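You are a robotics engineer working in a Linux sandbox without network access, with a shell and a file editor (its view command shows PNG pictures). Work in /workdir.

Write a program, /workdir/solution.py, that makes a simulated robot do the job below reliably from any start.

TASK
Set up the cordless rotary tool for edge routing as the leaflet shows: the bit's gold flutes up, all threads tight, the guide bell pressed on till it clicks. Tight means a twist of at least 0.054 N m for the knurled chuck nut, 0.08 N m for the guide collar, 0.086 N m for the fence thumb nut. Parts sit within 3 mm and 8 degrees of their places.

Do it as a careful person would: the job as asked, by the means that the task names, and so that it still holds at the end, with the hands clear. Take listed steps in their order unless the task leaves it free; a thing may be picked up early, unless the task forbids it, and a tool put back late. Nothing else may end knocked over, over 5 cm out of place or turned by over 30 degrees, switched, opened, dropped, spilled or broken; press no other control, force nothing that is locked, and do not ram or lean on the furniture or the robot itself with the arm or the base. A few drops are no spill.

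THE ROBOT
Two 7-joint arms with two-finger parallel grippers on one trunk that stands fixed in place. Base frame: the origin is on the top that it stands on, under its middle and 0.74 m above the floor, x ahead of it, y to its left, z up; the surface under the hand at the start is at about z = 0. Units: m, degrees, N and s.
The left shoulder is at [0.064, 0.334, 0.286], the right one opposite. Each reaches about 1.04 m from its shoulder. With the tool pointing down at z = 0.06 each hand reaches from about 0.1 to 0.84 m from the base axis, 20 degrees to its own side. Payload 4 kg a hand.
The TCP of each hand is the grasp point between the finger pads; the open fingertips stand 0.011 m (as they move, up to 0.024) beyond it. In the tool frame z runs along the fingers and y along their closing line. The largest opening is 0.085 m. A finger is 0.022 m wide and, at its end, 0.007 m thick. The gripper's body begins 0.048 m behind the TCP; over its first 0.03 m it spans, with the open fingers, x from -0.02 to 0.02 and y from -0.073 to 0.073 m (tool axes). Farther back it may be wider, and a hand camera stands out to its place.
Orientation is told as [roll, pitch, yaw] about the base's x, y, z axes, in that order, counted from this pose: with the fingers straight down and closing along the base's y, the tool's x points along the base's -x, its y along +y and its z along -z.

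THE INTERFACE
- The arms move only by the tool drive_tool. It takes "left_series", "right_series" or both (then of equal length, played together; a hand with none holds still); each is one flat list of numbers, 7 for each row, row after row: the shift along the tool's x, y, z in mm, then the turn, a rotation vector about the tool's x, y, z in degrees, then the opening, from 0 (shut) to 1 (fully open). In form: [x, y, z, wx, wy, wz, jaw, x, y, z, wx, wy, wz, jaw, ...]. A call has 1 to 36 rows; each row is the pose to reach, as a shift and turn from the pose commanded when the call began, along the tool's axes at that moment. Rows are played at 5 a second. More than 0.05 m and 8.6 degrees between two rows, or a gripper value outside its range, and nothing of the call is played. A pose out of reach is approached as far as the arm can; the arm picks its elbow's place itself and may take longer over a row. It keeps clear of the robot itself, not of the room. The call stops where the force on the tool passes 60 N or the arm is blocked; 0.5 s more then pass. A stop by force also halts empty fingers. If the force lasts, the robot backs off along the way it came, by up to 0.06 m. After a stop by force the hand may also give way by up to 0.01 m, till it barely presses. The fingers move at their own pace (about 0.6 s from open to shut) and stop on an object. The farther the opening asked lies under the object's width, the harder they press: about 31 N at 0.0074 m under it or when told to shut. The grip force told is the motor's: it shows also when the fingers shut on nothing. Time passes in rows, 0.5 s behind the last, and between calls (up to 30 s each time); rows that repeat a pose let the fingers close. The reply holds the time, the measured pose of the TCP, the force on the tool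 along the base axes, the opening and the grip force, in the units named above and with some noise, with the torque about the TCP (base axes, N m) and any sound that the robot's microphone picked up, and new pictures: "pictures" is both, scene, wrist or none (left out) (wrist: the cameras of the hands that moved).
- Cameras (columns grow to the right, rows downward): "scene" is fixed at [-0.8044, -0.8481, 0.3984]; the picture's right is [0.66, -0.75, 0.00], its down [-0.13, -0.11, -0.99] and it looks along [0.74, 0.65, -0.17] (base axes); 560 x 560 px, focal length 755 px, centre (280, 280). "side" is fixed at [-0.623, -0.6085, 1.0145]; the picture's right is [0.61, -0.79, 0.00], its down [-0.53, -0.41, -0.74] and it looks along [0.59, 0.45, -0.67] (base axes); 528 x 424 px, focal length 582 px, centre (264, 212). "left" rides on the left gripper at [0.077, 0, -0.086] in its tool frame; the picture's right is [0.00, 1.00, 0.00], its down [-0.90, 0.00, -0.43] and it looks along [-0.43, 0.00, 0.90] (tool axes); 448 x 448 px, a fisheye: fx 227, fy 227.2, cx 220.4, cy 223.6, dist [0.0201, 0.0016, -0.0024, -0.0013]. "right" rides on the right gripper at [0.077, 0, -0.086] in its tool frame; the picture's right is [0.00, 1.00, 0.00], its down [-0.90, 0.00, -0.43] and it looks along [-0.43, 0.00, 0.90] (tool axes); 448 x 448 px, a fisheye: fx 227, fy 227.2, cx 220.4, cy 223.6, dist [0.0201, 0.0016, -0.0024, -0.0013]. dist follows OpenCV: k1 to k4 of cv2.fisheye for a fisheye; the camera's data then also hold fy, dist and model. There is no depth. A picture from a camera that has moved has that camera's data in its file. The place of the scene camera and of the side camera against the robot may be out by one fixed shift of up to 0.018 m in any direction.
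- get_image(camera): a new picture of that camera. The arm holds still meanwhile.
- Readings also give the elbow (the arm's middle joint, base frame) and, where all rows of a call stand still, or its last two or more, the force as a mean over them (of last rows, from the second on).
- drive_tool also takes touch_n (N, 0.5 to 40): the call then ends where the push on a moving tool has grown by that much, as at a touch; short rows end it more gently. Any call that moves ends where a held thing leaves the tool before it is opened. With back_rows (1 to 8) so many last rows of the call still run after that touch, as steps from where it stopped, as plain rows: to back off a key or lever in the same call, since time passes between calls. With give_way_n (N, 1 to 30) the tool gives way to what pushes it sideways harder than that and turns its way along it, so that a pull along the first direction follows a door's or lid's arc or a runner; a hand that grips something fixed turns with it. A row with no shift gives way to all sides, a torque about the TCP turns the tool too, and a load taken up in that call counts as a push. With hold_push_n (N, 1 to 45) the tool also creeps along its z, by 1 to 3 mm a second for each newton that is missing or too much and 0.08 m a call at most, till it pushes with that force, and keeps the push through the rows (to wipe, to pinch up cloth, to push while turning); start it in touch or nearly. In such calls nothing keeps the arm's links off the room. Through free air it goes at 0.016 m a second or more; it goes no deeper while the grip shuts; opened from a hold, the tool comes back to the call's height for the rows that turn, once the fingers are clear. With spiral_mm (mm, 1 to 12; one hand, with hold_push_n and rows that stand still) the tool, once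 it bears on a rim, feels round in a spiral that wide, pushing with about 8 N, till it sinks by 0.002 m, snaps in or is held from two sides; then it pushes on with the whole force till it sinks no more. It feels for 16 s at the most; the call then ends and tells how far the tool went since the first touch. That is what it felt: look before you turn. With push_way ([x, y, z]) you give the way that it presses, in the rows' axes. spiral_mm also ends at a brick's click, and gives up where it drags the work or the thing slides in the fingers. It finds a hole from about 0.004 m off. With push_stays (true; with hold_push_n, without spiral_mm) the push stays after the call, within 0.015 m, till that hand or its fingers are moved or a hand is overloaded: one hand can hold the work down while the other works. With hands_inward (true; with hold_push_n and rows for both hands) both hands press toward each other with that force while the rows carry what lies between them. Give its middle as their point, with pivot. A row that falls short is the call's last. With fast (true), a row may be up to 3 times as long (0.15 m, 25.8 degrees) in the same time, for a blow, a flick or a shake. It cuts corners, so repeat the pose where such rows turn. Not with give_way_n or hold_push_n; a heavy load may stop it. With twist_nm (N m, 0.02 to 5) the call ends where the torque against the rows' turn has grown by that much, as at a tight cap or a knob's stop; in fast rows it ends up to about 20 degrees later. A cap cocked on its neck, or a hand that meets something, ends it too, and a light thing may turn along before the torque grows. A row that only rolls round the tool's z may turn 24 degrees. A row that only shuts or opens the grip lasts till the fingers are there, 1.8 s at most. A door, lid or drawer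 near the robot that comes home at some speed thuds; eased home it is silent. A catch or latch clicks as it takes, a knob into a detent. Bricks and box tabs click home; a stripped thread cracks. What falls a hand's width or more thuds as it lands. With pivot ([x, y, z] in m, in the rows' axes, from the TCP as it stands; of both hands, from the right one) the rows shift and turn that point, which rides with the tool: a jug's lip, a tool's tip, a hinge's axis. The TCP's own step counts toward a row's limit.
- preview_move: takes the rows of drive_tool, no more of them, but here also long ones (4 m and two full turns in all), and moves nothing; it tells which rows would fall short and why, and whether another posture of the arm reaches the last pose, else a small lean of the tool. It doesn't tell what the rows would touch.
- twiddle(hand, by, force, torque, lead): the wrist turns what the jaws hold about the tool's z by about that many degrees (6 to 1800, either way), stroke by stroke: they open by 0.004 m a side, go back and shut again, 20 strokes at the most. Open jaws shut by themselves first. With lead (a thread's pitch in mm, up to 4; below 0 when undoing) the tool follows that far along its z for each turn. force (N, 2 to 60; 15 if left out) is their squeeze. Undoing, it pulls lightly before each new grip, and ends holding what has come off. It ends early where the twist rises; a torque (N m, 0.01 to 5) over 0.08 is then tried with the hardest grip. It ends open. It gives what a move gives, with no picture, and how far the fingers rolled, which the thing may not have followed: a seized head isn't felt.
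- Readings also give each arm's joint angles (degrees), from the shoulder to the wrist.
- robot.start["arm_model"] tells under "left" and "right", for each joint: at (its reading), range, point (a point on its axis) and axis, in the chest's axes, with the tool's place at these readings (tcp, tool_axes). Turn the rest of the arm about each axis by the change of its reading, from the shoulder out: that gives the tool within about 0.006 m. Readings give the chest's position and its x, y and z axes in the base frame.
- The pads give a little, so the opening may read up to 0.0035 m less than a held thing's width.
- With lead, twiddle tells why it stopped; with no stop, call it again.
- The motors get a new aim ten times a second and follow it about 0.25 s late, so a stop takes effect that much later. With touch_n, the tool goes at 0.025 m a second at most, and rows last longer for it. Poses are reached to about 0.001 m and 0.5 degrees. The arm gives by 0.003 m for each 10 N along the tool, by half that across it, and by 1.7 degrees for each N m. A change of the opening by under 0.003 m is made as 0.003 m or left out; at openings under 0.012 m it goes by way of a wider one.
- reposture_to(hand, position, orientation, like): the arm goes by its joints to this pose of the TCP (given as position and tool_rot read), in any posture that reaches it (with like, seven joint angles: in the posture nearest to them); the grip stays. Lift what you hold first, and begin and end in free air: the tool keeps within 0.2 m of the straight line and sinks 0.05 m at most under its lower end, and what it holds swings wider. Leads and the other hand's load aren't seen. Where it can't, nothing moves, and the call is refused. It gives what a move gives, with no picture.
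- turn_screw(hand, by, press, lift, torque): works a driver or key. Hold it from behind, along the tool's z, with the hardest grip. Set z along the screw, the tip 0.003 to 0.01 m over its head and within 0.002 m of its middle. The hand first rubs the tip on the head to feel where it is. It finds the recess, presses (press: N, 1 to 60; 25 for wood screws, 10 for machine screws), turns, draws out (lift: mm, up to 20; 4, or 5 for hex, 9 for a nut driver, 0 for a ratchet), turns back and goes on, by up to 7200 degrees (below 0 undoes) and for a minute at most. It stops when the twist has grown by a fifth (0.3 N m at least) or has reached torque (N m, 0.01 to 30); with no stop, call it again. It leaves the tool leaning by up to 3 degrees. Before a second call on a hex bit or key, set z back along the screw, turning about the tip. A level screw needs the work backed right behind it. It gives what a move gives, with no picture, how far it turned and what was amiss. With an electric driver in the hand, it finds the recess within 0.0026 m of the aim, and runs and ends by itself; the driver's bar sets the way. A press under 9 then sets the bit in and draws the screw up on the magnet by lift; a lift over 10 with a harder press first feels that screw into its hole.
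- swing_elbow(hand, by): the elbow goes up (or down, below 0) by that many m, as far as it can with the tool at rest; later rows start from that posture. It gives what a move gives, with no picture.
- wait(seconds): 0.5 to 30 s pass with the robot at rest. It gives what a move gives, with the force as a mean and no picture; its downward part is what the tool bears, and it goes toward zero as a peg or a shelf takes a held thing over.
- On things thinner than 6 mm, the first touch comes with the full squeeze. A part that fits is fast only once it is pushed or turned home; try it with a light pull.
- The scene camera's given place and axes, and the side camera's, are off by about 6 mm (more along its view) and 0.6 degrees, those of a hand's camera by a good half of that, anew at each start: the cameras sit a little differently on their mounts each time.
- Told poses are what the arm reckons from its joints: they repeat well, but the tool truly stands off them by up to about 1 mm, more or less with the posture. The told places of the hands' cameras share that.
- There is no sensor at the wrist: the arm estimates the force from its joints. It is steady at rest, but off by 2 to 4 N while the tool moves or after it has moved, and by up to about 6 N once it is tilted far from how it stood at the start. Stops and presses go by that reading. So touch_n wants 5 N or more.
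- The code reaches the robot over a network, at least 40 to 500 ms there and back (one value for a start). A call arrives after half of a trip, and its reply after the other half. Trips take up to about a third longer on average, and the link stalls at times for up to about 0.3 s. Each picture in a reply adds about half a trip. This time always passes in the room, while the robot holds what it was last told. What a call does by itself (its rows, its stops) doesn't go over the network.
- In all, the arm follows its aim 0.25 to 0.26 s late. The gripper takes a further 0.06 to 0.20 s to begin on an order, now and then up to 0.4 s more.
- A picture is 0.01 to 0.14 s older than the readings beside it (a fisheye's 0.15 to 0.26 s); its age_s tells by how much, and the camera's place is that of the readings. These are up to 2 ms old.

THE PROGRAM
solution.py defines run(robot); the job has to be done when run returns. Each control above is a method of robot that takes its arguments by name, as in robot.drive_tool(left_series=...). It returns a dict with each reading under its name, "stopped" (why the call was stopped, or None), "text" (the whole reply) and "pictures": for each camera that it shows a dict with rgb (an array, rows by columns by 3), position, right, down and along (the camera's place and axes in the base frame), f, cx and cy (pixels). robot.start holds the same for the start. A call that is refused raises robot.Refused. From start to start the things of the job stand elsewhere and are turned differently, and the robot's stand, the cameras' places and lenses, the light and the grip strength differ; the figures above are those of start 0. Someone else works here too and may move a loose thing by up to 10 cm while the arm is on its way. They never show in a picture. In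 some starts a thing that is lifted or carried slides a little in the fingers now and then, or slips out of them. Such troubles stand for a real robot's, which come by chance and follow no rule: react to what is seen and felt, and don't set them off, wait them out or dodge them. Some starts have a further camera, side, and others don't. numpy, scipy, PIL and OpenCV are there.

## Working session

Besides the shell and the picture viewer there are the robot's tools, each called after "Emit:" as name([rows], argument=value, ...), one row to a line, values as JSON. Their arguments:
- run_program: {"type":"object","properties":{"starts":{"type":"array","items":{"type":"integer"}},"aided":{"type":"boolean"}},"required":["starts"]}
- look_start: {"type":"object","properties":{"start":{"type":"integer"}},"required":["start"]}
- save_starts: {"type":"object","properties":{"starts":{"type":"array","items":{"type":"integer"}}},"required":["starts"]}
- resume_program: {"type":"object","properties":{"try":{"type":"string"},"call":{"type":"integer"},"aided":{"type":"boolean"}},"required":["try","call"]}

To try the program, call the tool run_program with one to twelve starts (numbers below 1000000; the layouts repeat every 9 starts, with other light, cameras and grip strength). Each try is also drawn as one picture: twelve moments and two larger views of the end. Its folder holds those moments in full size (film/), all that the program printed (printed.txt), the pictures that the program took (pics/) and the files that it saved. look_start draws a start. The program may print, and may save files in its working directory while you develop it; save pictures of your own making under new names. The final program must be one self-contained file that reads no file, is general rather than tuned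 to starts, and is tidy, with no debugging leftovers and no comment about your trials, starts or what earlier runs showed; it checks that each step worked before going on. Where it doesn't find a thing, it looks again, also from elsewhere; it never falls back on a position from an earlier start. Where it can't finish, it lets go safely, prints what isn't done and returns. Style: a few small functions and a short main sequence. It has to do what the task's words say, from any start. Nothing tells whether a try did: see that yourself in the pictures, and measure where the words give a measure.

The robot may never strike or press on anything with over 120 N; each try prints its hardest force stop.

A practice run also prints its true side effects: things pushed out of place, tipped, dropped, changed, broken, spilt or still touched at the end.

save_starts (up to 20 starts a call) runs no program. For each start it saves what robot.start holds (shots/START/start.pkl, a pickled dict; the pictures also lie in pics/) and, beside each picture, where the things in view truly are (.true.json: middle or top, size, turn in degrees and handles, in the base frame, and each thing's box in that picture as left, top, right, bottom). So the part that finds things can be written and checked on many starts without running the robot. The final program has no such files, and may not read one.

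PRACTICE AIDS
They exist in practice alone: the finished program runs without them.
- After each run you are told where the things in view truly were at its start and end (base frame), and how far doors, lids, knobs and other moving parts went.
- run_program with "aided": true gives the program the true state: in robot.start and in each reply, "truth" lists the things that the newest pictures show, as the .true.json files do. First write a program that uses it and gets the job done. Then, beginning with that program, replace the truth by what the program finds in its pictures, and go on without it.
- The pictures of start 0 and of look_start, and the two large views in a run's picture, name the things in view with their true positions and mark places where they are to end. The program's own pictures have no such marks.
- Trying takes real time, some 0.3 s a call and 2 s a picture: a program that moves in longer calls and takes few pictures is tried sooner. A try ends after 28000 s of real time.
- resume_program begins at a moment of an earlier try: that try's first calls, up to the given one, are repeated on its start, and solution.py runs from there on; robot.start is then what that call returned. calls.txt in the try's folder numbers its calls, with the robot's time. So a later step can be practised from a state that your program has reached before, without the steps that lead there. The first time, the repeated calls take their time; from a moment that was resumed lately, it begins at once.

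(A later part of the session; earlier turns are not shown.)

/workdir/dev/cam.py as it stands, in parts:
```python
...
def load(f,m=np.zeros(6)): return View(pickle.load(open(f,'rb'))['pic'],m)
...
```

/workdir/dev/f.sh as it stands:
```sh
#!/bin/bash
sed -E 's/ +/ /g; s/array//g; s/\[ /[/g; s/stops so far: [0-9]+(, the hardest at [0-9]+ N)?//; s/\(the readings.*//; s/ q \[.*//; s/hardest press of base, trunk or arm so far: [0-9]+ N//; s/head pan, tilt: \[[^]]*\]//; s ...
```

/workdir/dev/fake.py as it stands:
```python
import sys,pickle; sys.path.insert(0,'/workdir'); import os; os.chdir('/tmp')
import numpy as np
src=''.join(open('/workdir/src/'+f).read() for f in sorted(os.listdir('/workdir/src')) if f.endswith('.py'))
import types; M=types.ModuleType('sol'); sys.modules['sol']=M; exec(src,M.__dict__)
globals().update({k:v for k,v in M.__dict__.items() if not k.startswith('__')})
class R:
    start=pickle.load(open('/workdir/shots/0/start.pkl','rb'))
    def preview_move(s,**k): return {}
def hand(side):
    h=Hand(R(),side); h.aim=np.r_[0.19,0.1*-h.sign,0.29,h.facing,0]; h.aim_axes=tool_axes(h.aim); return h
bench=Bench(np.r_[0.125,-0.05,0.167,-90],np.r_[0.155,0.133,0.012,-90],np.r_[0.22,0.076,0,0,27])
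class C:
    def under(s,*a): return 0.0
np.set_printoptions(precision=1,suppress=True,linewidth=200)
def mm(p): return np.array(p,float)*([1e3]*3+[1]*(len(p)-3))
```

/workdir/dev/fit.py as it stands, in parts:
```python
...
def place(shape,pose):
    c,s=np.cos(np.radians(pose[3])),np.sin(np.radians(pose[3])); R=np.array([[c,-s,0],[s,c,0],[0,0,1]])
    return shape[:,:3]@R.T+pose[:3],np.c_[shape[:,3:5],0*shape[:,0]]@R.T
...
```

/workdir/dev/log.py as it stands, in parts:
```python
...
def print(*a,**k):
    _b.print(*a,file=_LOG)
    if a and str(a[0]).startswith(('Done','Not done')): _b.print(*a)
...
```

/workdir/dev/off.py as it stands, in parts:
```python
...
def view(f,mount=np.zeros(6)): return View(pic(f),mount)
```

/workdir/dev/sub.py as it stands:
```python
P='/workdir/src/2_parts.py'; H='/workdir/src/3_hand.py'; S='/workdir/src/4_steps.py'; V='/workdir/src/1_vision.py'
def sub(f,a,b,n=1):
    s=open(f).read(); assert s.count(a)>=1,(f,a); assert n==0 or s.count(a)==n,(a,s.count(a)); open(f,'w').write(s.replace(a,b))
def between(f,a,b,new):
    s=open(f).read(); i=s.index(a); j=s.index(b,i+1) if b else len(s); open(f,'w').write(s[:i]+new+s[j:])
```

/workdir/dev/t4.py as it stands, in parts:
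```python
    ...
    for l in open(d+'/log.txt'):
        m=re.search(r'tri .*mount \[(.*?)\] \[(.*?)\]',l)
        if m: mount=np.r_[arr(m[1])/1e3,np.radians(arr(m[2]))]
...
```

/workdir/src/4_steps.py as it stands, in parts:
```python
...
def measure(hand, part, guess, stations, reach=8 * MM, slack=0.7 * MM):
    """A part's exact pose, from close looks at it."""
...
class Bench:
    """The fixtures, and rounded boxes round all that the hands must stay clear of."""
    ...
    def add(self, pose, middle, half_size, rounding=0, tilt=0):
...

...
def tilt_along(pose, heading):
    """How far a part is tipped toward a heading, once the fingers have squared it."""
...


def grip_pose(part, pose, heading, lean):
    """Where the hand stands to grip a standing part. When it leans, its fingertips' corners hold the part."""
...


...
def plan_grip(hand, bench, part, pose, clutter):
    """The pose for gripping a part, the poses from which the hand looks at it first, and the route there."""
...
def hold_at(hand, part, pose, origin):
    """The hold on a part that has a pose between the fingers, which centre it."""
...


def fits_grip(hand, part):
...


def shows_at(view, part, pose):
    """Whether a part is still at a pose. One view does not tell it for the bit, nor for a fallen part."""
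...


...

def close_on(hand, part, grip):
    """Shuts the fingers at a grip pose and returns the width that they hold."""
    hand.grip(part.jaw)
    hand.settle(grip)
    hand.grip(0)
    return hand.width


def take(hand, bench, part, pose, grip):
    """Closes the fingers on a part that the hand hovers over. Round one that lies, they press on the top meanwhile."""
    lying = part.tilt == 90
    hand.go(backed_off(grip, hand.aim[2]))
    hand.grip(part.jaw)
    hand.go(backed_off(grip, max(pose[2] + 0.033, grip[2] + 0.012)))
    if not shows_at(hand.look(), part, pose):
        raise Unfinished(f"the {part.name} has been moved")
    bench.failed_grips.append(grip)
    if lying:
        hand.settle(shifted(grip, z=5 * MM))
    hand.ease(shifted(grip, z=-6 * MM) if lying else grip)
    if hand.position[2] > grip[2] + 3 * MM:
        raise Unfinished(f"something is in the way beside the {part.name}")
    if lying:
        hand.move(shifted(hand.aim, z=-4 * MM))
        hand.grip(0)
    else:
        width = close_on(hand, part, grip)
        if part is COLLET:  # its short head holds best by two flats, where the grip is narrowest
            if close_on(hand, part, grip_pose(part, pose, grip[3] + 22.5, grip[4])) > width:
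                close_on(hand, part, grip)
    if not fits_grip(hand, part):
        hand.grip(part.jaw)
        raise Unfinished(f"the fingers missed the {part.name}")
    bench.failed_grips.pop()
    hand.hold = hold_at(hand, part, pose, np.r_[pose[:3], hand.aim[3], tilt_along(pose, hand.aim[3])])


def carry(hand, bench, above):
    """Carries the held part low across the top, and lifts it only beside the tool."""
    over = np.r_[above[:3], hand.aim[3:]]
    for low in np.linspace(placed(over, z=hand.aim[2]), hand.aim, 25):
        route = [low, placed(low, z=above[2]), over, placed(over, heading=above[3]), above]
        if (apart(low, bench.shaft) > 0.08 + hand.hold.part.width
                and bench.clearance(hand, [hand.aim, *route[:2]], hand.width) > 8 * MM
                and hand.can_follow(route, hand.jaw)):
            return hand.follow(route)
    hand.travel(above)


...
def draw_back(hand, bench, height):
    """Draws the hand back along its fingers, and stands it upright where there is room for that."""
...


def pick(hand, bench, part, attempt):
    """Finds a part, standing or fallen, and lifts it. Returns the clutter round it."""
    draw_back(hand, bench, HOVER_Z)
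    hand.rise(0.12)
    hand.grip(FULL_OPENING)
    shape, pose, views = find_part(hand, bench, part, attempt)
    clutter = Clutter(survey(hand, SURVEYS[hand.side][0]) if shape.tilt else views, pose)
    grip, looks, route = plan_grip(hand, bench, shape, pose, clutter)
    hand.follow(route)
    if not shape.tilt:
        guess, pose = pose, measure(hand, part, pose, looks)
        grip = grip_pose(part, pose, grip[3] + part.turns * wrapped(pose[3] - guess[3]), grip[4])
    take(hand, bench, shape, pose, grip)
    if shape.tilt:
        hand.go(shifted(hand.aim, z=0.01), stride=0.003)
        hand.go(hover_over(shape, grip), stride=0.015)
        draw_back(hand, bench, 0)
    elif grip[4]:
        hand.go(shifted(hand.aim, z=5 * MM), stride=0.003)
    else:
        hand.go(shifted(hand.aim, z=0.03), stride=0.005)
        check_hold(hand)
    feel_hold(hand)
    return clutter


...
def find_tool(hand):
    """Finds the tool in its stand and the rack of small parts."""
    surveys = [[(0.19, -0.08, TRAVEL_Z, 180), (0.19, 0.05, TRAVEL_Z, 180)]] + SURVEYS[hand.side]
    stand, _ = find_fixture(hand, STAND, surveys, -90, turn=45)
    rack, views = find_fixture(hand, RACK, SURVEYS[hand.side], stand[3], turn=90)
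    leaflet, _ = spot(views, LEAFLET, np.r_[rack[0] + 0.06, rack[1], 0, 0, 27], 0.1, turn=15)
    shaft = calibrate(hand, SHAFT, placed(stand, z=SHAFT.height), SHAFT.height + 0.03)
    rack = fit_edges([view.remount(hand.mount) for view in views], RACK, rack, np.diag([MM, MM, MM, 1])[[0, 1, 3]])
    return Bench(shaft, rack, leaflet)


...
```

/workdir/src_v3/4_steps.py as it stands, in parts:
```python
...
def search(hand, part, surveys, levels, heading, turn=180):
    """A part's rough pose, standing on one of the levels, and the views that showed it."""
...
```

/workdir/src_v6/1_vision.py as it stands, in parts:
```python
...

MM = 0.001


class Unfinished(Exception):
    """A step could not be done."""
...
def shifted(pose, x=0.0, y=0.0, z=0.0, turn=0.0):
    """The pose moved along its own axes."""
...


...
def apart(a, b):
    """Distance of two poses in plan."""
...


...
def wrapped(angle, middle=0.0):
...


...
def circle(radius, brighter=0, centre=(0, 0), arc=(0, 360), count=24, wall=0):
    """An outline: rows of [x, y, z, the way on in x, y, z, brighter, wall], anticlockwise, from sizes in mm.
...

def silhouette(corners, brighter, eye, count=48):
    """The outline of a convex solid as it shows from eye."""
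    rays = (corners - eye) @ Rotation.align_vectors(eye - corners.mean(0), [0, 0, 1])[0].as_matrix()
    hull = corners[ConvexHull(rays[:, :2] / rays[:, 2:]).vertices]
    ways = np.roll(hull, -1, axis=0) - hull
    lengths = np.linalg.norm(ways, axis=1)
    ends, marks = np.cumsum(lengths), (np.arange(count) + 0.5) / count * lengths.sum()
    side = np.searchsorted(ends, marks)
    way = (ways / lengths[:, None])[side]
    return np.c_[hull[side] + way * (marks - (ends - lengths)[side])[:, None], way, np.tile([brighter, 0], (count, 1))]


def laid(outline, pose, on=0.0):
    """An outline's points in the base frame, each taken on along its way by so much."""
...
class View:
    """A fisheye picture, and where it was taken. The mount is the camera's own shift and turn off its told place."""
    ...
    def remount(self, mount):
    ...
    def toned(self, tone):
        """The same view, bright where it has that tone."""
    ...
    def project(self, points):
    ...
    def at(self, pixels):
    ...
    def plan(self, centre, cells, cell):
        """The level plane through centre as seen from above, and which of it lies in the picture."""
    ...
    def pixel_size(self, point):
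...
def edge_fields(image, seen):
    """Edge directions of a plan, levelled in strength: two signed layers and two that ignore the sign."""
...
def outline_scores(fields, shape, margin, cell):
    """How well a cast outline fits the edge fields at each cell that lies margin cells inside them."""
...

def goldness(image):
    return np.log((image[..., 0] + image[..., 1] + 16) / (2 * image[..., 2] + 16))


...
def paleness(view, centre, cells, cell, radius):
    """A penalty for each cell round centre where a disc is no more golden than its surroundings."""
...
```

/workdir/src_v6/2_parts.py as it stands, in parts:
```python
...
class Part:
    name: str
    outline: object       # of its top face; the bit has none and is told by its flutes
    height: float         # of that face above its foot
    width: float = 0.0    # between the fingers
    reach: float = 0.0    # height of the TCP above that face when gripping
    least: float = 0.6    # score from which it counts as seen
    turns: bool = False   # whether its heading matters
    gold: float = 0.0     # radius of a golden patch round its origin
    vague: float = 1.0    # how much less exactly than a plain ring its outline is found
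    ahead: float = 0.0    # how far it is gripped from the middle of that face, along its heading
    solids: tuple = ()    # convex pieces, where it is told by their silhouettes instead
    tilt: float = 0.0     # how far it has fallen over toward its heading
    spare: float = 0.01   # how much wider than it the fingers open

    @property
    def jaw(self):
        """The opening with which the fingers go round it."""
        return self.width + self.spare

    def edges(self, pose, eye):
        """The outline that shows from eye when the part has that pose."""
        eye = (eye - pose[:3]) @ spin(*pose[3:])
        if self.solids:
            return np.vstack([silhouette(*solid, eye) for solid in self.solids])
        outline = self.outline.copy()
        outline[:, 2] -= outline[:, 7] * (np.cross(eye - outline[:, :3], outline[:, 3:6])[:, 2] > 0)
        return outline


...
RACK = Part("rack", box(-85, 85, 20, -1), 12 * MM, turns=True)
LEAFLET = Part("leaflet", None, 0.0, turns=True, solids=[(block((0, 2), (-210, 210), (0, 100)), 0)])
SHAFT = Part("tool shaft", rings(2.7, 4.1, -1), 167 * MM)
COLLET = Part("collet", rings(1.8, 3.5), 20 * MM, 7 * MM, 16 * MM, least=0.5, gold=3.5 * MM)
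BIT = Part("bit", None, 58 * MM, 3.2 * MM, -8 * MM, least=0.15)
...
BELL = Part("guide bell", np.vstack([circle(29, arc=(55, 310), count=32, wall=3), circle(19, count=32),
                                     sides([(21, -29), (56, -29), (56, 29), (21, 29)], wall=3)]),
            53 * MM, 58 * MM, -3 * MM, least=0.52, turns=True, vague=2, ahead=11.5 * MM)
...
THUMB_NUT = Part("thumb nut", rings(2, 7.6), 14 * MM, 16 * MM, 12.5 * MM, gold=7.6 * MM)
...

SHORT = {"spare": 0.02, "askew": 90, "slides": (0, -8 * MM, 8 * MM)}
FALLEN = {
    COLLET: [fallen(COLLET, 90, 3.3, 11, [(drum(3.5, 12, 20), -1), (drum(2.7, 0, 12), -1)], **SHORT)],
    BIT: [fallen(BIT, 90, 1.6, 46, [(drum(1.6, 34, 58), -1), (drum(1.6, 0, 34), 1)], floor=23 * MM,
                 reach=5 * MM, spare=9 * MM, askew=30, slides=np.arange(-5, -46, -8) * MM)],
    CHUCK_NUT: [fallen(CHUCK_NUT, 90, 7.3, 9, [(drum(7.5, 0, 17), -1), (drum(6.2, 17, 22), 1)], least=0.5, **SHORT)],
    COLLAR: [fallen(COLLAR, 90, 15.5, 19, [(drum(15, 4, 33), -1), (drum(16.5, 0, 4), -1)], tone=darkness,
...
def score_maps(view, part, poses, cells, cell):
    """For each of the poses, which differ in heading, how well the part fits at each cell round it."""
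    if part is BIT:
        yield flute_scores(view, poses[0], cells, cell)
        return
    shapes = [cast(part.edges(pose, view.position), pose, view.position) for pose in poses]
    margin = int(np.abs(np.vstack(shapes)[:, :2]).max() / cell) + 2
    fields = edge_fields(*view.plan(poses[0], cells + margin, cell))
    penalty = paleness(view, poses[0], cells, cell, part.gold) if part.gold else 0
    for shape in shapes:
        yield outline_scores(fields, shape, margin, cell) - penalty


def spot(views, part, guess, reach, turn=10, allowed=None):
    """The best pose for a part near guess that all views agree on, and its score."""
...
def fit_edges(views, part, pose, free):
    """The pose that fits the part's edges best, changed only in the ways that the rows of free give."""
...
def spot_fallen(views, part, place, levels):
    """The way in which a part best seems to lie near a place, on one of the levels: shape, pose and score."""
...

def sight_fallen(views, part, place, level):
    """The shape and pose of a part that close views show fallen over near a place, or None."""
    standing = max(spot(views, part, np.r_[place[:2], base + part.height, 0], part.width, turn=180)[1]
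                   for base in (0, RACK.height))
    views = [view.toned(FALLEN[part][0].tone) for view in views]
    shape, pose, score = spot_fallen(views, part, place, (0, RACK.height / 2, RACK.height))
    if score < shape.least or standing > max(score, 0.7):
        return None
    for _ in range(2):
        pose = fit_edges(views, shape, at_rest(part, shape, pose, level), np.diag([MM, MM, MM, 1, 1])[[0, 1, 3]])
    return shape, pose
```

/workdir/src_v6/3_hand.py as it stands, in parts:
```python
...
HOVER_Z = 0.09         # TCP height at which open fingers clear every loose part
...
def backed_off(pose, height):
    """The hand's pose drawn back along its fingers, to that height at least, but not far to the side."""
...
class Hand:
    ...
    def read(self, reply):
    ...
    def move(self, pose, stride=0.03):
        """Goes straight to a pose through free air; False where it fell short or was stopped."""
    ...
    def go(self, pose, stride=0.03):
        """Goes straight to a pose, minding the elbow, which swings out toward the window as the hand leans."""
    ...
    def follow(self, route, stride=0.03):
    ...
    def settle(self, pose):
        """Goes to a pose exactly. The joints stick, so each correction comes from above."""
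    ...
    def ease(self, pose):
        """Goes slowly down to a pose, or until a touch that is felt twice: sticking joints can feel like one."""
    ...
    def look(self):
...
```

```bash
cd /workdir; sed -n '/settle #1238/,$p' runs/049_start6/log.txt | dev/f.sh 170 | sed -E 's/fence thumb nut|thumb nut//' | grep -v "settle" | sed -n '5,12p'; echo ...; sed -n '/settle #1238/,$p' runs/049_start6/log.txt | grep -c lower;  sed -n '/settle #1238/,$p' runs/049_start6/log.txt | dev/f.sh 170 | grep -v "settle\|ease\|^ q" | tail -16 | cut -c1-140; ls runs/049_start6/pics | tail -8; grep -n "get_image" runs/049_start6/calls.txt | tail -4
```

```text
 ease [113.49 -77.95 240.74 -120 -63 ] [113.5 -78.8 248.1]
 lower [0.0, 0.8, -0.6] top [104.17 -94.78 232.98 -120 ]
 ease [113.91 -78.01 240.74 -120 -63 ] [114.2 -78.8 248.1]
 lower [1.1, 1.4, 0.1] top [104.96 -94.77 232.91 -120 ]
 ease [112.39 -77.97 240.74 -120 -63 ] [112.7 -78.1 248 ]
 lower [0.1, 1.0, 0.0] top [103.35 -94.07 232.88 -120 ]
 ease [113.31 -78.98 240.74 -120 -63 ] [113.8 -79.4 248.2]
 lower [-0.3, 1.9, -1.6] top [104.5 -95.4 233.08 -120 ]
...
77
 ! #1768 t=2856 l [104.6 -93.7 248.5] [0.6, -0.6, -1.0] w 0.0 fingers rolled: 0.0 | strokes: 0 | stopped: the jaws are shut, and hold nothin

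 ! #1770 t=2859 l [104 -94.4 248.2] [0.6, -0.8, -0.4] w 0.0 fingers rolled: 0.0 | strokes: 0 | stopped: the jaws are shut, and hold nothing

 ! #1772 t=2862 l [104.5 -93.8 248.4] [0.3, -0.9, -0.9] w 0.0 fingers rolled: 0.0 | strokes: 0 | stopped: the jaws are shut, and hold nothin

 ! #1774 t=2866 l [104.6 -93.9 248.4] [0.8, -0.7, -0.7] w 0.0 fingers rolled: 0.0 | strokes: 0 | stopped: the jaws are shut, and hold nothin

 ! #1776 t=2869 l [103.5 -94.2 248.4] [1.1, -0.9, -0.3] w 0.0 fingers rolled: 0.0 | strokes: 0 | stopped: the jaws are shut, and hold nothin

 ! #1778 t=2872 l [104.2 -93.3 248.7] [0.9, -1.3, 0.3] w 0.0 fingers rolled: 0.0 | strokes: 0 | stopped: the jaws are shut, and hold nothing

 ! #1780 t=2875 l [104.3 -95.1 248.3] [1.1, -0.9, -0.3] w 0.0 fingers rolled: 0.0 | strokes: 0 | stopped: the jaws are shut, and hold nothin

Not done: second thumb nut, and the steps after it (the thumb nut does not come tight).
maxrss MB 599 cpu 263
977_left.json
977_left.png
980_left.json
980_left.png
985_left.json
985_left.png
996_left.json
996_left.png
1223:1223 2151.0 s get_image
1226:1226 2153.9 s get_image
1235:1235 2166.2 s get_image
1258:1258 2195.7 s get_image
```

```bash
cd /workdir; cat dev/view.py; python3 - <<'E'
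import cv2,numpy as np,glob
a=[cv2.imread('runs/049_start6/pics/%d_left.png'%n) for n in (1235,1258)]
a=[cv2.resize(i[150:330,130:310],(450,450),interpolation=cv2.INTER_CUBIC) for i in a]
cv2.imwrite('dev/a.png',np.hstack(a))
E
grep -n -A3 "TRUE in hand" runs/049_start6/log.txt | tail -5 | dev/f.sh; sed -n '/settle #1238/,$p' runs/049_start6/log.txt | grep lower | dev/f.sh | sed -E 's/ lower .* top \[([-0-9.]+) +([-0-9.]+) +([-0-9.]+).*/(\1 \2 \3)/; s/([0-9])\.[0-9]+/\1/g' | tr '\n' ' ' | cut -c1-1300
```

```text
import sys,pickle,numpy as np,cv2
def load(f):
    if f.endswith('.pkl'): return pickle.load(open(f,'rb'))['pic']['rgb'][:,:,::-1].copy()
    return cv2.imread(f)
def bright(im,g=0.6):
    return (255*(im/255.)**g).astype(np.uint8)
if __name__=='__main__':
    out=sys.argv[1]; cols=int(sys.argv[2]); sc=float(sys.argv[3]); crop=eval(sys.argv[4]); flip=int(sys.argv[5])
    ims=[]
    for f in sys.argv[6:]:
        im=bright(load(f))
        if crop: im=im[crop[1]:crop[3],crop[0]:crop[2]]
        im=cv2.resize(im,None,fx=sc,fy=sc,interpolation=cv2.INTER_CUBIC)
        if flip: im=im[::-1,::-1].copy()
        cv2.putText(im,f.split('/')[-1][:-4],(4,14),0,0.5,(0,0,255),1)
        ims.append(im)
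    while len(ims)%cols: ims.append(ims[0]*0)
    cv2.imwrite(out,np.vstack([np.hstack(ims[i:i+cols]) for i in range(0,len(ims),cols)]))
476- shows #1258 thumb nut True [104.81 -94.11 264.38 -120 ] [0.0141, 0.0851]
(104 -94 232) (104 -94 232) (103 -94 232) (104 -95 233) (104 -94 233) (103 -95 233) (104 -94 233) (103 -93 233) (104 -96 233) (105 -94 233) (103 -94 233) (104 -95 233) (104 -92 233) (103 -95 233) (106 -94 233) (102 -93 233) (104 -96 232) (105 -93 232) (102 -95 233) (105 -95 233) (103 -92 232) (103 -96 232) (106 -93 233) (101 -93 233) (105 -96 233) (105 -92 232) (102 -95 233) (106 -94 232) (102 -93 232) (103 -96 233) (106 -92 232) (102 -94 233) (105 -96 233) (103 -91 233) (102 -96 233) (106 -94 233) (102 -93 233) (105 -97 233) (105 -92 233) (101 -96 232) (107 -94 233) (102 -92 232) (103 -97 233) (106 -93 233) (100 -93 233) (106 -97 233) (104 -91 232) (102 -96 233) (107 -94 232) (102 -91 233) (104 -98 233) (106 -91 232) (100 -95 233) (107 -96 233) (103 -91 232) (102 -98 231) (107 -93 232) (101 -93 232) (106 -97 233) (105 -90 233) (102 -96 233) (107 -95 232) (102 -90 232) (103 -98 232) (107 -91 233) (100 -95 232) (107 -97 232) (104 -90 233) (101 -97 231) (108 -94 232) (100 -92 232) (105 -98 233) (106 -91 233) (100 -95 232) (108 -96 232) (102 -91 232) (102 -99 230) [ WARN:0@0.011] global loadsave.cpp:275 findDecoder imread_('runs/049_start6/pics/1235_left.png'): can't open/read file: check file path/integrity
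[ WARN:0@0.012] global loadsave.cpp:275 findDecoder imread_('runs/049_start6/pics/1258_left.png'): can't open/read file: check file path/integrity
Traceback (most recent call last):
  File "<stdin>", line 3, in <module>
TypeError: 'NoneType' object is not subscriptable
```

View /workdir/dev/a.png

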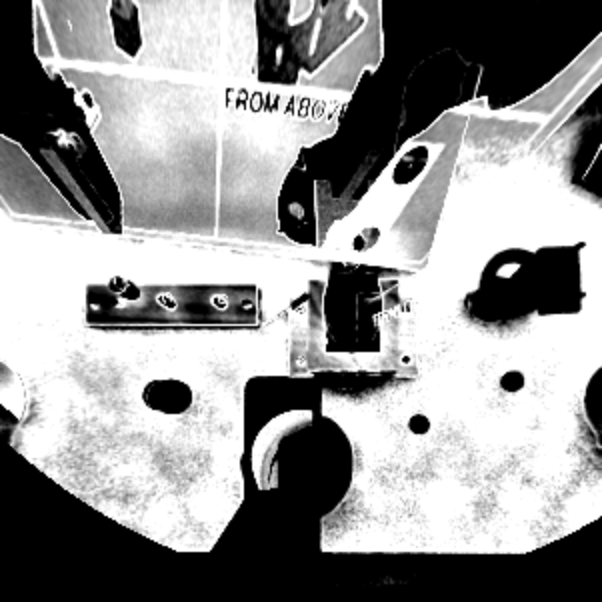

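```bash
cd /workdir; ls runs/049_start6/pics | sort -n | tail -6; ls runs/049_start6/film | head -20
```

```text
1293_left.json
1293_left.png
1302_left.json
1302_left.png
1326_left.json
1326_left.png
00_0s.png
01_55s.png
02_131s.png
03_209s.png
04_333s.png
05_681s.png
06_891s.png
07_1282s.png
08_1608s.png
09_1976s.png
10_2694s.png
11_2876s.png
```

```bash
cd /workdir; python3 - <<'E'
import cv2,numpy as np,glob
a=[cv2.imread('runs/049_start6/pics/%d_left.png'%n) for n in (1302,1326)]
a=[cv2.resize(i[150:310,140:300],(400,400),interpolation=cv2.INTER_CUBIC) for i in a]
f=cv2.imread('runs/049_start6/film/10_2694s.png'); print(f.shape)
a.append(cv2.resize(f,(int(400*f.shape[1]/f.shape[0]),400)))
cv2.imwrite('dev/a.png',np.hstack(a))
E
```

```text
(400, 640, 3)
```

View /workdir/dev/a.png

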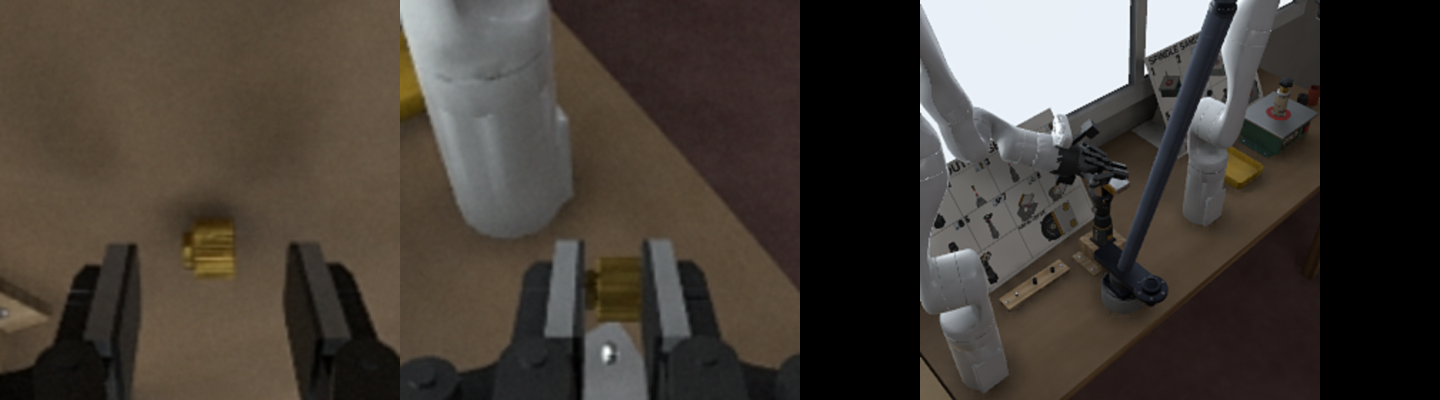

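```bash
cd /workdir; cat dev/off.py | head -30; ls runs/049_start6/pics | grep png | sort -n | awk -F_ '$1>985' | tr '\n' ' '; sed -n '/DROP #936/,$p' runs/049_start6/log.txt | grep "sight_fallen" | dev/f.sh; cat runs/049_start6/pics/1302_left.json | head -c 600
```

```text
import sys,json,glob,re,pickle,numpy as np,cv2
sys.path.insert(0,'/workdir')
from solution import *
np.set_printoptions(precision=2,suppress=True,linewidth=220)
def mm(p): return None if p is None else np.array(p,float)*([1e3]*3+[1]*(len(p)-3))
def pic(f):
    d=json.load(open(f[:-4]+'.json')); d['rgb']=cv2.imread(f)[:,:,::-1].copy(); return d
def view(f,mount=np.zeros(6)): return View(pic(f),mount)
996_left.png 1008_left.png 1015_left.png 1018_left.png 1026_left.png 1029_left.png 1035_left.png 1039_left.png 1045_left.png 1048_left.png 1056_left.png 1067_left.png 1085_left.png 1088_left.png 1096_left.png 1099_left.png 1105_left.png 1109_left.png 1115_left.png 1118_left.png 1126_left.png 1137_left.png 1154_left.png 1157_left.png 1163_left.png 1166_left.png 1173_left.png 1176_left.png 1184_left.png 1194_left.png 1212_left.png 1215_left.png 1221_left.png 1224_left.png 1230_left.png 1233_left.png 1241_left.png 1254_left.png 1272_left.png 1275_left.png 1281_left.png 1284_left.png 1290_left.png 1293_left.png 1302_left.png 1326_left.png  sight_fallen #975 thumb nut [76.88 -150.48 10.8 ] (90, 0.0, ([76.75, -150.43, 7.8 , -89.27, 90 ]))
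 sight_fallen #1044 thumb nut [78.62 -151.81 10.8 ] (90, 0.0, ([78.45, -149.46, 7.8 , 0.09, 90 ]))
 sight_fallen #1101 thumb nut [99.14 -192.14 10.8 ] (90, 0.0, ([97.3 , -190.56, 7.8 , -128.52, 90 ]))
 sight_fallen #1158 thumb nut [60.5 -175.39 10.8 ] (90, 0.0, ([59.3 , -171.64, 7.8 , 46.09, 90 ]))
 sight_fallen #1217 thumb nut [96.59 -191.38 10.8 ] (90, 0.0, ([96.62, -190.78, 7.8 , -33.83, 90 ]))
{"position": [0.2025, -0.2622, 0.0834], "right": [-0.5583, -0.8296, 0.002], "down": [-0.5057, 0.3423, 0.7919], "along": [-0.6577, 0.4411, -0.6107], "f": 227.0, "cx": 220.4, "cy": 223.6, "fy": 227.2, "dist": [0.0201, 0.0016, -0.0024, -0.0013], "model": "fisheye", "age_s": 0.236}
```

```bash
cd /workdir; grep "tri " runs/049_start6/log.txt | tail -1 | grep -o "mount.*each" ; cat > /tmp/t1.py <<'E'
exec(open('/workdir/dev/fake.py').read())
import json,glob
def pic(f):
    d=json.load(open(f[:-4]+'.json')); d['rgb']=cv2.imread(f)[:,:,::-1].copy(); return d
st=sorted(glob.glob('/workdir/runs/049_start6/s*.state'),key=lambda f:int(f.split('/s')[-1][:-6]))[-1]
sys.modules['solution']=M
class U(pickle.Unpickler):
    def find_class(s,m,n): return getattr(M,n) if hasattr(M,n) and 'numpy' not in m else super().find_class(m,n)
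mount=U(open(st,'rb')).load()[0]['mount']
ims=[]
for ns,p in (((1290,1293),(96.6,-191,7.8)),((1230,1233),(59.3,-171.6,7.8)),((1173,1176),(97.3,-190.5,7.8))):
    vs=[View(pic('/workdir/runs/049_start6/pics/%d_left.png'%n),mount) for n in ns]
    tv=[v.toned(goldness) for v in vs]; sh=FALLEN[THUMB_NUT][0]; p=np.array(p)*MM
    print([round(float(spot(tv,sh,np.r_[p,hd,90],4*MM,turn=6)[1]),2) for hd in range(-180,180,15)])
    s,pose=sight_fallen(vs,THUMB_NUT,p,bench.level); print(mm(pose))
    for v in (vs[0],tv[0],tv[1]):
        c=v.project(p); g=np.dstack(np.meshgrid(np.linspace(-22,22,220),np.linspace(-22,22,220)))+c
        im=v.at(g).clip(0,255).astype(np.uint8)[:,:,::-1].copy()
        if v is not vs[0]:
            for q in (v.project(laid(s.edges(pose,v.position),pose))-c)*5+110: cv2.circle(im,tuple(int(x) for x in q),1,(0,0,255),-1)
        ims.append(im)
cv2.imwrite('/workdir/dev/a.png',np.vstack([np.hstack(ims[:6]),np.hstack(ims[3:9])])[:, :])
E
python3 /tmp/t1.py
```

```text
mount [-3.32  0.78 -7.67] [-0.1   0.28  0.25] each
[0.57, 0.54, 0.57, 0.56, 0.57, 0.54, 0.54, 0.61, 0.63, 0.63, 0.63, 0.64, 0.58, 0.53, 0.51, 0.48, 0.49, 0.49, 0.53, 0.54, 0.57, 0.62, 0.64, 0.63]
[  97.7 -193.2    7.8  -11.8   90. ]
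[0.68, 0.69, 0.63, 0.64, 0.64, 0.56, 0.61, 0.64, 0.65, 0.66, 0.66, 0.64, 0.65, 0.64, 0.64, 0.59, 0.59, 0.58, 0.59, 0.59, 0.66, 0.65, 0.6, 0.64]
[  55.1 -174.4    7.8 -169.6   90. ]
[0.53, 0.57, 0.62, 0.65, 0.62, 0.6, 0.59, 0.59, 0.62, 0.6, 0.58, 0.55, 0.52, 0.53, 0.56, 0.61, 0.61, 0.56, 0.54, 0.51, 0.49, 0.46, 0.47, 0.48]
[  98.  -191.7    7.8  -39.2   90. ]
```

View /workdir/dev/a.png

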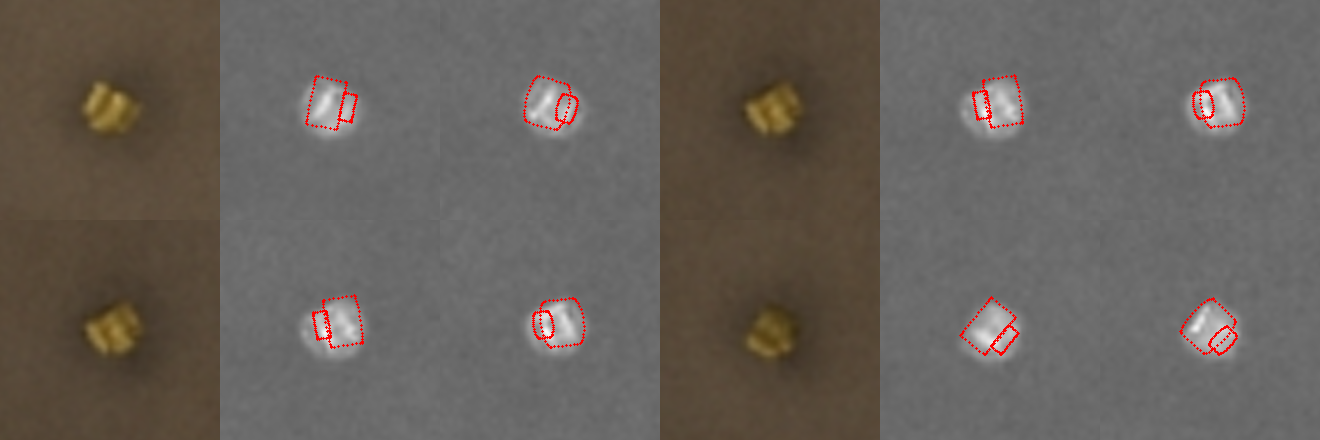

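```bash
cd /workdir; python3 - <<'E'
exec(open('dev/sub.py').read())
# rack refit
sub(S,'''    rack = fit_edges([view.remount(hand.mount) for view in views], RACK, rack, np.diag([MM, MM, MM, 1])[[0, 1, 3]])
    return Bench(shaft, rack, leaflet)''','''    views = [view.remount(hand.mount) for view in views]
    rack = fit_edges(views, RACK, spot(views, RACK, rack, 0.02, turn=6)[0], np.diag([MM, MM, MM, 1])[[0, 1, 3]])
    leaflet, _ = spot(views, LEAFLET, np.r_[rack[0] + 0.06, rack[1], 0, 0, 27], 0.1, turn=15)
    return Bench(shaft, rack, leaflet)''')
sub(S,'''    leaflet, _ = spot(views, LEAFLET, np.r_[rack[0] + 0.06, rack[1], 0, 0, 27], 0.1, turn=15)
    shaft = calibrate''','''    shaft = calibrate''')
# collet
sub(P,'7 * MM, 16 * MM, least=0.5','7 * MM, 16.5 * MM, least=0.5')
between(S,'def close_on(','def carry(','''def close_on(hand, part, grip):
    """Shuts the fingers at a grip pose and returns the width that they hold."""
    hand.grip(part.jaw)
    hand.settle(grip)
    hand.grip(0)
    return hand.width


def close_on_collet(hand, pose, grip):
    """Grips the collet's short head clear of its sleeve, and by two flats, where the grip is narrowest."""
    widths = []
    for turn in (0, 22.5, 0):
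        while close_on(hand, COLLET, grip_pose(COLLET, pose, grip[3] + turn, grip[4])) > COLLET.width + 1.5 * MM:
            if hand.aim[2] > grip[2] + 3 * MM:
                return
            pose = shifted(pose, z=MM)
        widths.append(hand.width)
        if len(widths) == 2 and widths[1] <= widths[0]:
            return


def take(hand, bench, part, pose, grip):
    """Closes the fingers on a part that is just under them. Round one that lies, they press on the top meanwhile."""
    lying = part.tilt == 90
    bench.failed_grips.append(grip)
    if lying:
        hand.settle(shifted(grip, z=5 * MM))
    hand.ease(shifted(grip, z=-6 * MM) if lying else grip)
    if hand.position[2] > grip[2] + 3 * MM:
        raise Unfinished(f"something is in the way beside the {part.name}")
    if lying:
        hand.move(shifted(hand.aim, z=-4 * MM))
        hand.grip(0)
    elif part is COLLET:
        close_on_collet(hand, pose, grip)
    else:
        close_on(hand, part, grip)
    if not fits_grip(hand, part):
        hand.grip(part.jaw)
        raise Unfinished(f"the fingers missed the {part.name}")
    bench.failed_grips.pop()
    hand.hold = hold_at(hand, part, pose, np.r_[pose[:3], hand.aim[3], tilt_along(pose, hand.aim[3])])


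def poise(hand, part, pose, grip):
    """Comes down from the hover to just over a part, with the fingers set to go round it, and looks at it."""
    hand.go(backed_off(grip, hand.aim[2]))
    hand.grip(part.jaw)
    hand.go(backed_off(grip, max(pose[2] + 0.033, grip[2] + 0.012)))
    return hand.look()


def reach_standing(hand, bench, part, guess, clutter):
    """Brings the fingers just over a standing part; returns its exact pose and the pose for gripping it."""
    grip, looks, route = plan_grip(hand, bench, part, guess, clutter)
    hand.follow(route)
    pose = measure(hand, part, guess, looks)
    grip = grip_pose(part, pose, grip[3] + part.turns * wrapped(pose[3] - guess[3]), grip[4])
    if not shows_at(poise(hand, part, pose, grip), part, pose):
        raise Unfinished(f"the {part.name} has been moved")
    return pose, grip


def reach_fallen(hand, bench, part, pose, clutter):
    """The same for a fallen part. Only the closest look tells well which way a small one points."""
    for _ in range(3):
        grip, _, route = plan_grip(hand, bench, part, pose, clutter)
        hand.follow(route)
        seen = resight_fallen(poise(hand, part, pose, grip), part, pose)
        if seen is None:
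            break
        if apart(seen, pose) < 2 * MM and abs(wrapped(seen[3] - pose[3])) < 10:
            return seen, grip
        pose = seen
        draw_back(hand, bench, HOVER_Z)
    raise Unfinished(f"the {part.name} has been moved")


''')
between(S,'    grip, looks, route = plan_grip(hand, bench, shape, pose, clutter)\n    hand.follow(route)\n    if not shape.tilt','    take(hand, bench, shape','''    pose, grip = (reach_fallen if shape.tilt else reach_standing)(hand, bench, shape, pose, clutter)
''')
sub(P,'''def sight_fallen(views''','''def resight_fallen(view, shape, guess):
    """The pose of a fallen part as one very close view shows it, or None. A long one's heading is known already."""
    views = [view.toned(shape.tone)]
    pose, score = spot(views, shape, guess, 7 * MM, turn=180 if shape.askew == 90 else 9)
    return fit_edges(views, shape, pose, np.diag([MM, MM, MM, 1, 1])[[0, 1, 3]]) if score > 0.35 else None


def sight_fallen(views''')
E
grep -n "hand.hold and\|allowed=partial\|bench.is_open" src/4_steps.py
cat > /tmp/t2.py <<'E'
exec(open('/workdir/dev/fake.py').read())
import json,glob,re
def pic(f):
    d=json.load(open(f[:-4]+'.json')); d['rgb']=cv2.imread(f)[:,:,::-1].copy(); return d
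# closest looks before each fallen grip
names={p.name:p for p in FALLEN}
ims=[]
for d in sorted(glob.glob('/workdir/runs/04[69]_start*')):
    L=open(d+'/log.txt').read().split('\n'); mount=np.zeros(6); last=None; cases=[]
    calls=[l.split() for l in open(d+'/calls.txt')]; imgs=[int(c[0]) for c in calls if c[-1]=='get_image']
    files=sorted(glob.glob(d+'/pics/*_*.png'),key=lambda f:int(f.split('/')[-1].split('_')[0])); files=[f for f in files if int(f.split('/')[-1].split('_')[0])>0]
    for l in L:
        m=re.search(r'mount \[(.*?)\] \[(.*?)\]',l)
        if m: mount=np.r_[np.array(m[1].split(),float)*MM,np.radians(np.array(m[2].split(),float))]
        m=re.search(r'sight_fallen #\d+ (.*?) \[.*\((\d+), ([-\d.]+), array\(\[(.*)\]',l)
        if m: last=(names[m[1]],int(m[2]),float(m[3]),np.array(m[4].split(','),float)*[MM,MM,MM,1,1])
        m=re.search(r'shows #(\d+) (.*?) True',l)
        if m and last and last[0].name==m[2]:
            n=int(m[1]); k=int(np.argmin([abs(i-n) for i in imgs])); cases.append((last,mount,files[k])); last=None
    seen=set()
    for (part,tilt,aside,pose),mount,f in cases:
        key=(part.name,round(pose[0],2),round(pose[1],2),round(pose[3]/30))
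        if key in seen: continue
        seen.add(key)
        sh=[s for s in FALLEN[part] if s.tilt==tilt and abs(s.aside-aside)<1e-6][0]; v=View(pic(f),mount)
        r=resight_fallen(v,sh,pose); sc=spot([v.toned(sh.tone)],sh,pose,7*MM,turn=180 if sh.askew==90 else 9)[1]
        c=v.project(pose[:3]); R=(0.016+part.height*0.7)/v.pixel_size(pose); g=np.dstack(np.meshgrid(np.linspace(-R,R,170),np.linspace(-R,R,170)))+c
        im=(255*(v.at(g).clip(0,255)/255)**.7).astype(np.uint8)[:,:,::-1].copy()
        if r is not None:
            for q in (v.project(laid(sh.edges(r,v.position),r))-c)*85/R+85: cv2.circle(im,tuple(int(x) for x in q),0,(0,0,255),-1)
        cv2.putText(im,'%.2f %s'%(sc,'-' if r is None else '%.1f %d'%(apart(r,pose)*1e3,wrapped(r[3]-pose[3]))),(2,12),0,0.45,(0,255,0),1); ims.append(im)
while len(ims)%8: ims.append(ims[0]*0)
cv2.imwrite('/workdir/dev/a.png',np.vstack([np.hstack(ims[i:i+8]) for i in range(0,len(ims),8)]))
E
python3 /tmp/t2.py
```

```text
59:    for place in suspects(views, part, bench.is_open) if part in FALLEN else ():
76:        pose, score = spot_standing(views, part, levels, hand.facing, allowed=partial(bench.may_stand, part))
```

View /workdir/dev/a.png

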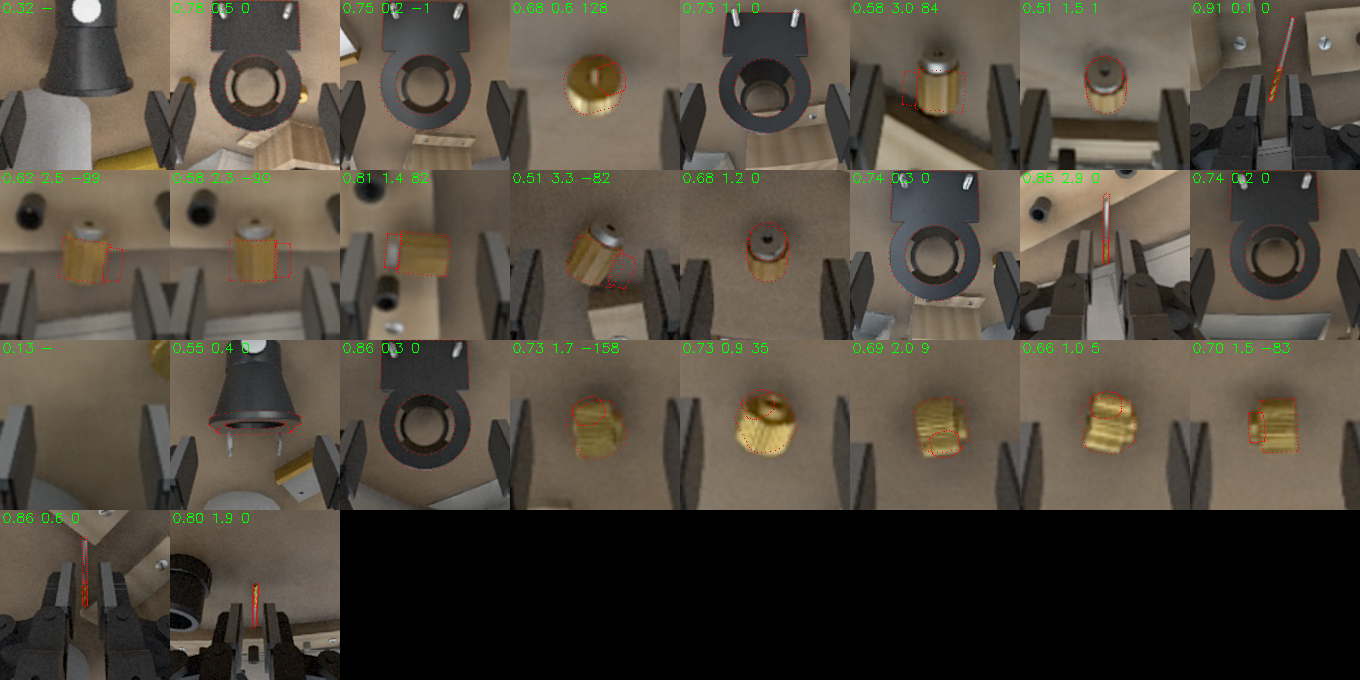

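```bash
cd /workdir; python3 - <<'E'
exec(open('dev/sub.py').read())
sub(V,'''def goldness(image):''','''def patch_scores(tones, shape, margin, cell):
    """The same by a plan's tones, for cast silhouettes that are filled in one over the other."""
    kernel = np.zeros((2 * margin + 1, 2 * margin + 1), np.float32)
    for piece in shape.reshape(-1, SILHOUETTE_POINTS, 5):
        corners = np.rint(16 * (piece[:, 1::-1] / cell + margin)).astype(np.int32)
        cv2.fillConvexPoly(kernel, corners, 1.0 if piece[0, 4] < 0 else -0.5, shift=4)
    return cv2.matchTemplate(tones, cv2.GaussianBlur(kernel, (0, 0), 1.0), cv2.TM_CCOEFF_NORMED)


def goldness(image):''')
sub(V,'def silhouette(corners, brighter, eye, count=48):','def silhouette(corners, brighter, eye, count=SILHOUETTE_POINTS):')
sub(V,'MM = 0.001\n','MM = 0.001\nSILHOUETTE_POINTS = 48\n')
sub(P,'''            return np.vstack([silhouette(*solid, eye) for solid in self.solids])''','''            far_first = sorted(self.solids, key=lambda solid: -np.linalg.norm(solid[0].mean(0) - eye))
            return np.vstack([silhouette(*solid, eye) for solid in far_first])''')
sub(P,'''    spare: float = 0.01   # how much wider than it the fingers open
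''','''    spare: float = 0.01   # how much wider than it the fingers open
    stubby: bool = False  # whether it is so short that its patch of tone tells its heading better than its edges
''')
sub(P,'SHORT = {"spare": 0.02,','SHORT = {"stubby": True, "spare": 0.02,')
sub(P,'''    fields = edge_fields(*view.plan(poses[0], cells + margin, cell))
    penalty = paleness(view, poses[0], cells, cell, part.gold) if part.gold else 0
    for shape in shapes:
        yield outline_scores(fields, shape, margin, cell) - penalty
''','''    image, seen = view.plan(poses[0], cells + margin, cell)
    fields, scores = (image[..., 0], patch_scores) if part.stubby else (edge_fields(image, seen), outline_scores)
    penalty = paleness(view, poses[0], cells, cell, part.gold) if part.gold else 0
    for shape in shapes:
        yield scores(fields, shape, margin, cell) - penalty
''')
between(P,'def resight_fallen','def sight_fallen','''def resight_fallen(views, shape, guess, turn):
    """The pose of a fallen part near a guess, from close views, or None where it isn't seen."""
    views = [view.toned(shape.tone) for view in views]
    pose, score = spot(views, shape, guess, 7 * MM, turn)
    if score < 0.3:
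        return None
    return pose if shape.stubby else fit_edges(views, shape, pose, np.diag([MM, MM, MM, 1, 1])[[0, 1, 3]])


''')
sub(S,'resight_fallen(poise(hand, part, pose, grip), part, pose)','resight_fallen([poise(hand, part, pose, grip)], part, pose, 180 if part.stubby else 9)')
E
sed -i 's/r=resight_fallen(v,sh,pose)/r=resight_fallen([v],sh,pose,180 if sh.stubby else 9)/; s/        seen.add(key)/        seen.add(key)\n        if part in (BELL,BIT): continue/; s/170/150/g; s/\*85\/R+85/*75\/R+75/' /tmp/t2.py; python3 /tmp/t2.py; sed -i '/cv2.imwrite/d' /tmp/t1.py; python3 /tmp/t1.py
```

```text
[0.85, 0.87, 0.87, 0.87, 0.87, 0.87, 0.86, 0.87, 0.86, 0.86, 0.88, 0.88, 0.87, 0.87, 0.87, 0.87, 0.87, 0.87, 0.85, 0.87, 0.87, 0.86, 0.87, 0.88]
[  97.7 -191.5    7.8   23.1   90. ]
[0.86, 0.87, 0.87, 0.86, 0.86, 0.85, 0.83, 0.87, 0.87, 0.87, 0.86, 0.87, 0.85, 0.87, 0.86, 0.87, 0.87, 0.87, 0.86, 0.86, 0.85, 0.85, 0.86, 0.86]
[  59.4 -171.7    7.8  -42.6   90. ]
[0.88, 0.89, 0.9, 0.88, 0.88, 0.88, 0.86, 0.89, 0.9, 0.9, 0.91, 0.9, 0.88, 0.88, 0.88, 0.87, 0.9, 0.9, 0.88, 0.89, 0.89, 0.88, 0.89, 0.9]
[  97.9 -191.6    7.8  -39.2   90. ]
```

View /workdir/dev/a.png

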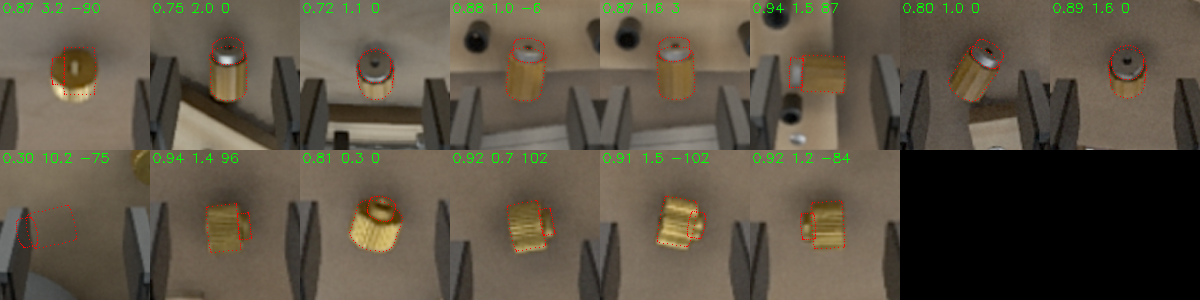

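```bash
cd /workdir; cat > /tmp/t3.py <<'E'
exec(open('/workdir/dev/fake.py').read())
import json,glob,re
def pic(f):
    d=json.load(open(f[:-4]+'.json')); d['rgb']=cv2.imread(f)[:,:,::-1].copy(); return d
names={p.name:p for p in FALLEN}
ims=[]; seen=set()
for d in sorted(glob.glob('/workdir/runs/04[69]_start*')):
    L=open(d+'/log.txt').read().split('\n'); mount=np.zeros(6)
    calls=[l.split() for l in open(d+'/calls.txt')]; imgs=[int(c[0]) for c in calls if c[-1]=='get_image']
    files=sorted(glob.glob(d+'/pics/*_*.png'),key=lambda f:int(f.split('/')[-1].split('_')[0])); files=[f for f in files if int(f.split('/')[-1].split('_')[0])>0]
    nn=0
    for l in L:
        m=re.search(r'mount \[(.*?)\] \[(.*?)\]',l)
        if m: mount=np.r_[np.array(m[1].split(),float)*MM,np.radians(np.array(m[2].split(),float))]
        m=re.search(r'pegs \[(.*?)\] \[(.*?)\]',l)
        if m: y=float(m[2].split()[1]); dy=0.05*(y>160); bench=Bench(np.r_[0.125,-0.05+dy,0.167,-90],np.r_[0.155,0.13+dy,0.012,-90],np.r_[0.22,0.076,0,0,27])
        m=re.search(r'sight_fallen #(\d+) (.*?) \[(.*?)\] (None|.*array\(\[(.*)\])',l)
        if not m or names[m[2]] in (BELL,BIT): continue
        part=names[m[2]]; place=np.array(m[3].split(),float)*MM; key=(d,part.name,*np.round(place[:2],2))
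        if key in seen or (m[4]=='None' and (nn:=nn+1)>3): continue
        seen.add(key); k=int(np.argmin([abs(i-int(m[1])) for i in imgs])); vs=[View(pic(f),mount) for f in files[k-1:k+1]]
        standing=max(spot(vs, part, np.r_[place[:2], base + part.height, 0], part.width, turn=180)[1] for base in (0, RACK.height))
        sh,pose,sc=spot_fallen([v.toned(FALLEN[part][0].tone) for v in vs],part,place,(0,0.006,0.012))
        v=vs[0]; c=v.project(pose[:3]); R=(0.006+part.height*0.7)/v.pixel_size(pose); g=np.dstack(np.meshgrid(np.linspace(-R,R,130),np.linspace(-R,R,130)))+c
        im=(255*(v.at(g).clip(0,255)/255)**.7).astype(np.uint8)[:,:,::-1].copy()
        for q in (v.project(laid(sh.edges(pose,v.position),pose))-c)*65/R+65: cv2.circle(im,tuple(int(x) for x in q),0,(0,0,255),-1)
        cv2.putText(im,'%.2f s%.2f %s'%(sc,standing,'N' if m[4]=='None' else ''),(2,12),0,0.45,(0,255,0),1); ims.append(im)
while len(ims)%10: ims.append(ims[0]*0)
cv2.imwrite('/workdir/dev/a.png',np.vstack([np.hstack(ims[i:i+10]) for i in range(0,len(ims),10)]))
E
python3 /tmp/t3.py
```

```text
(no output)
```

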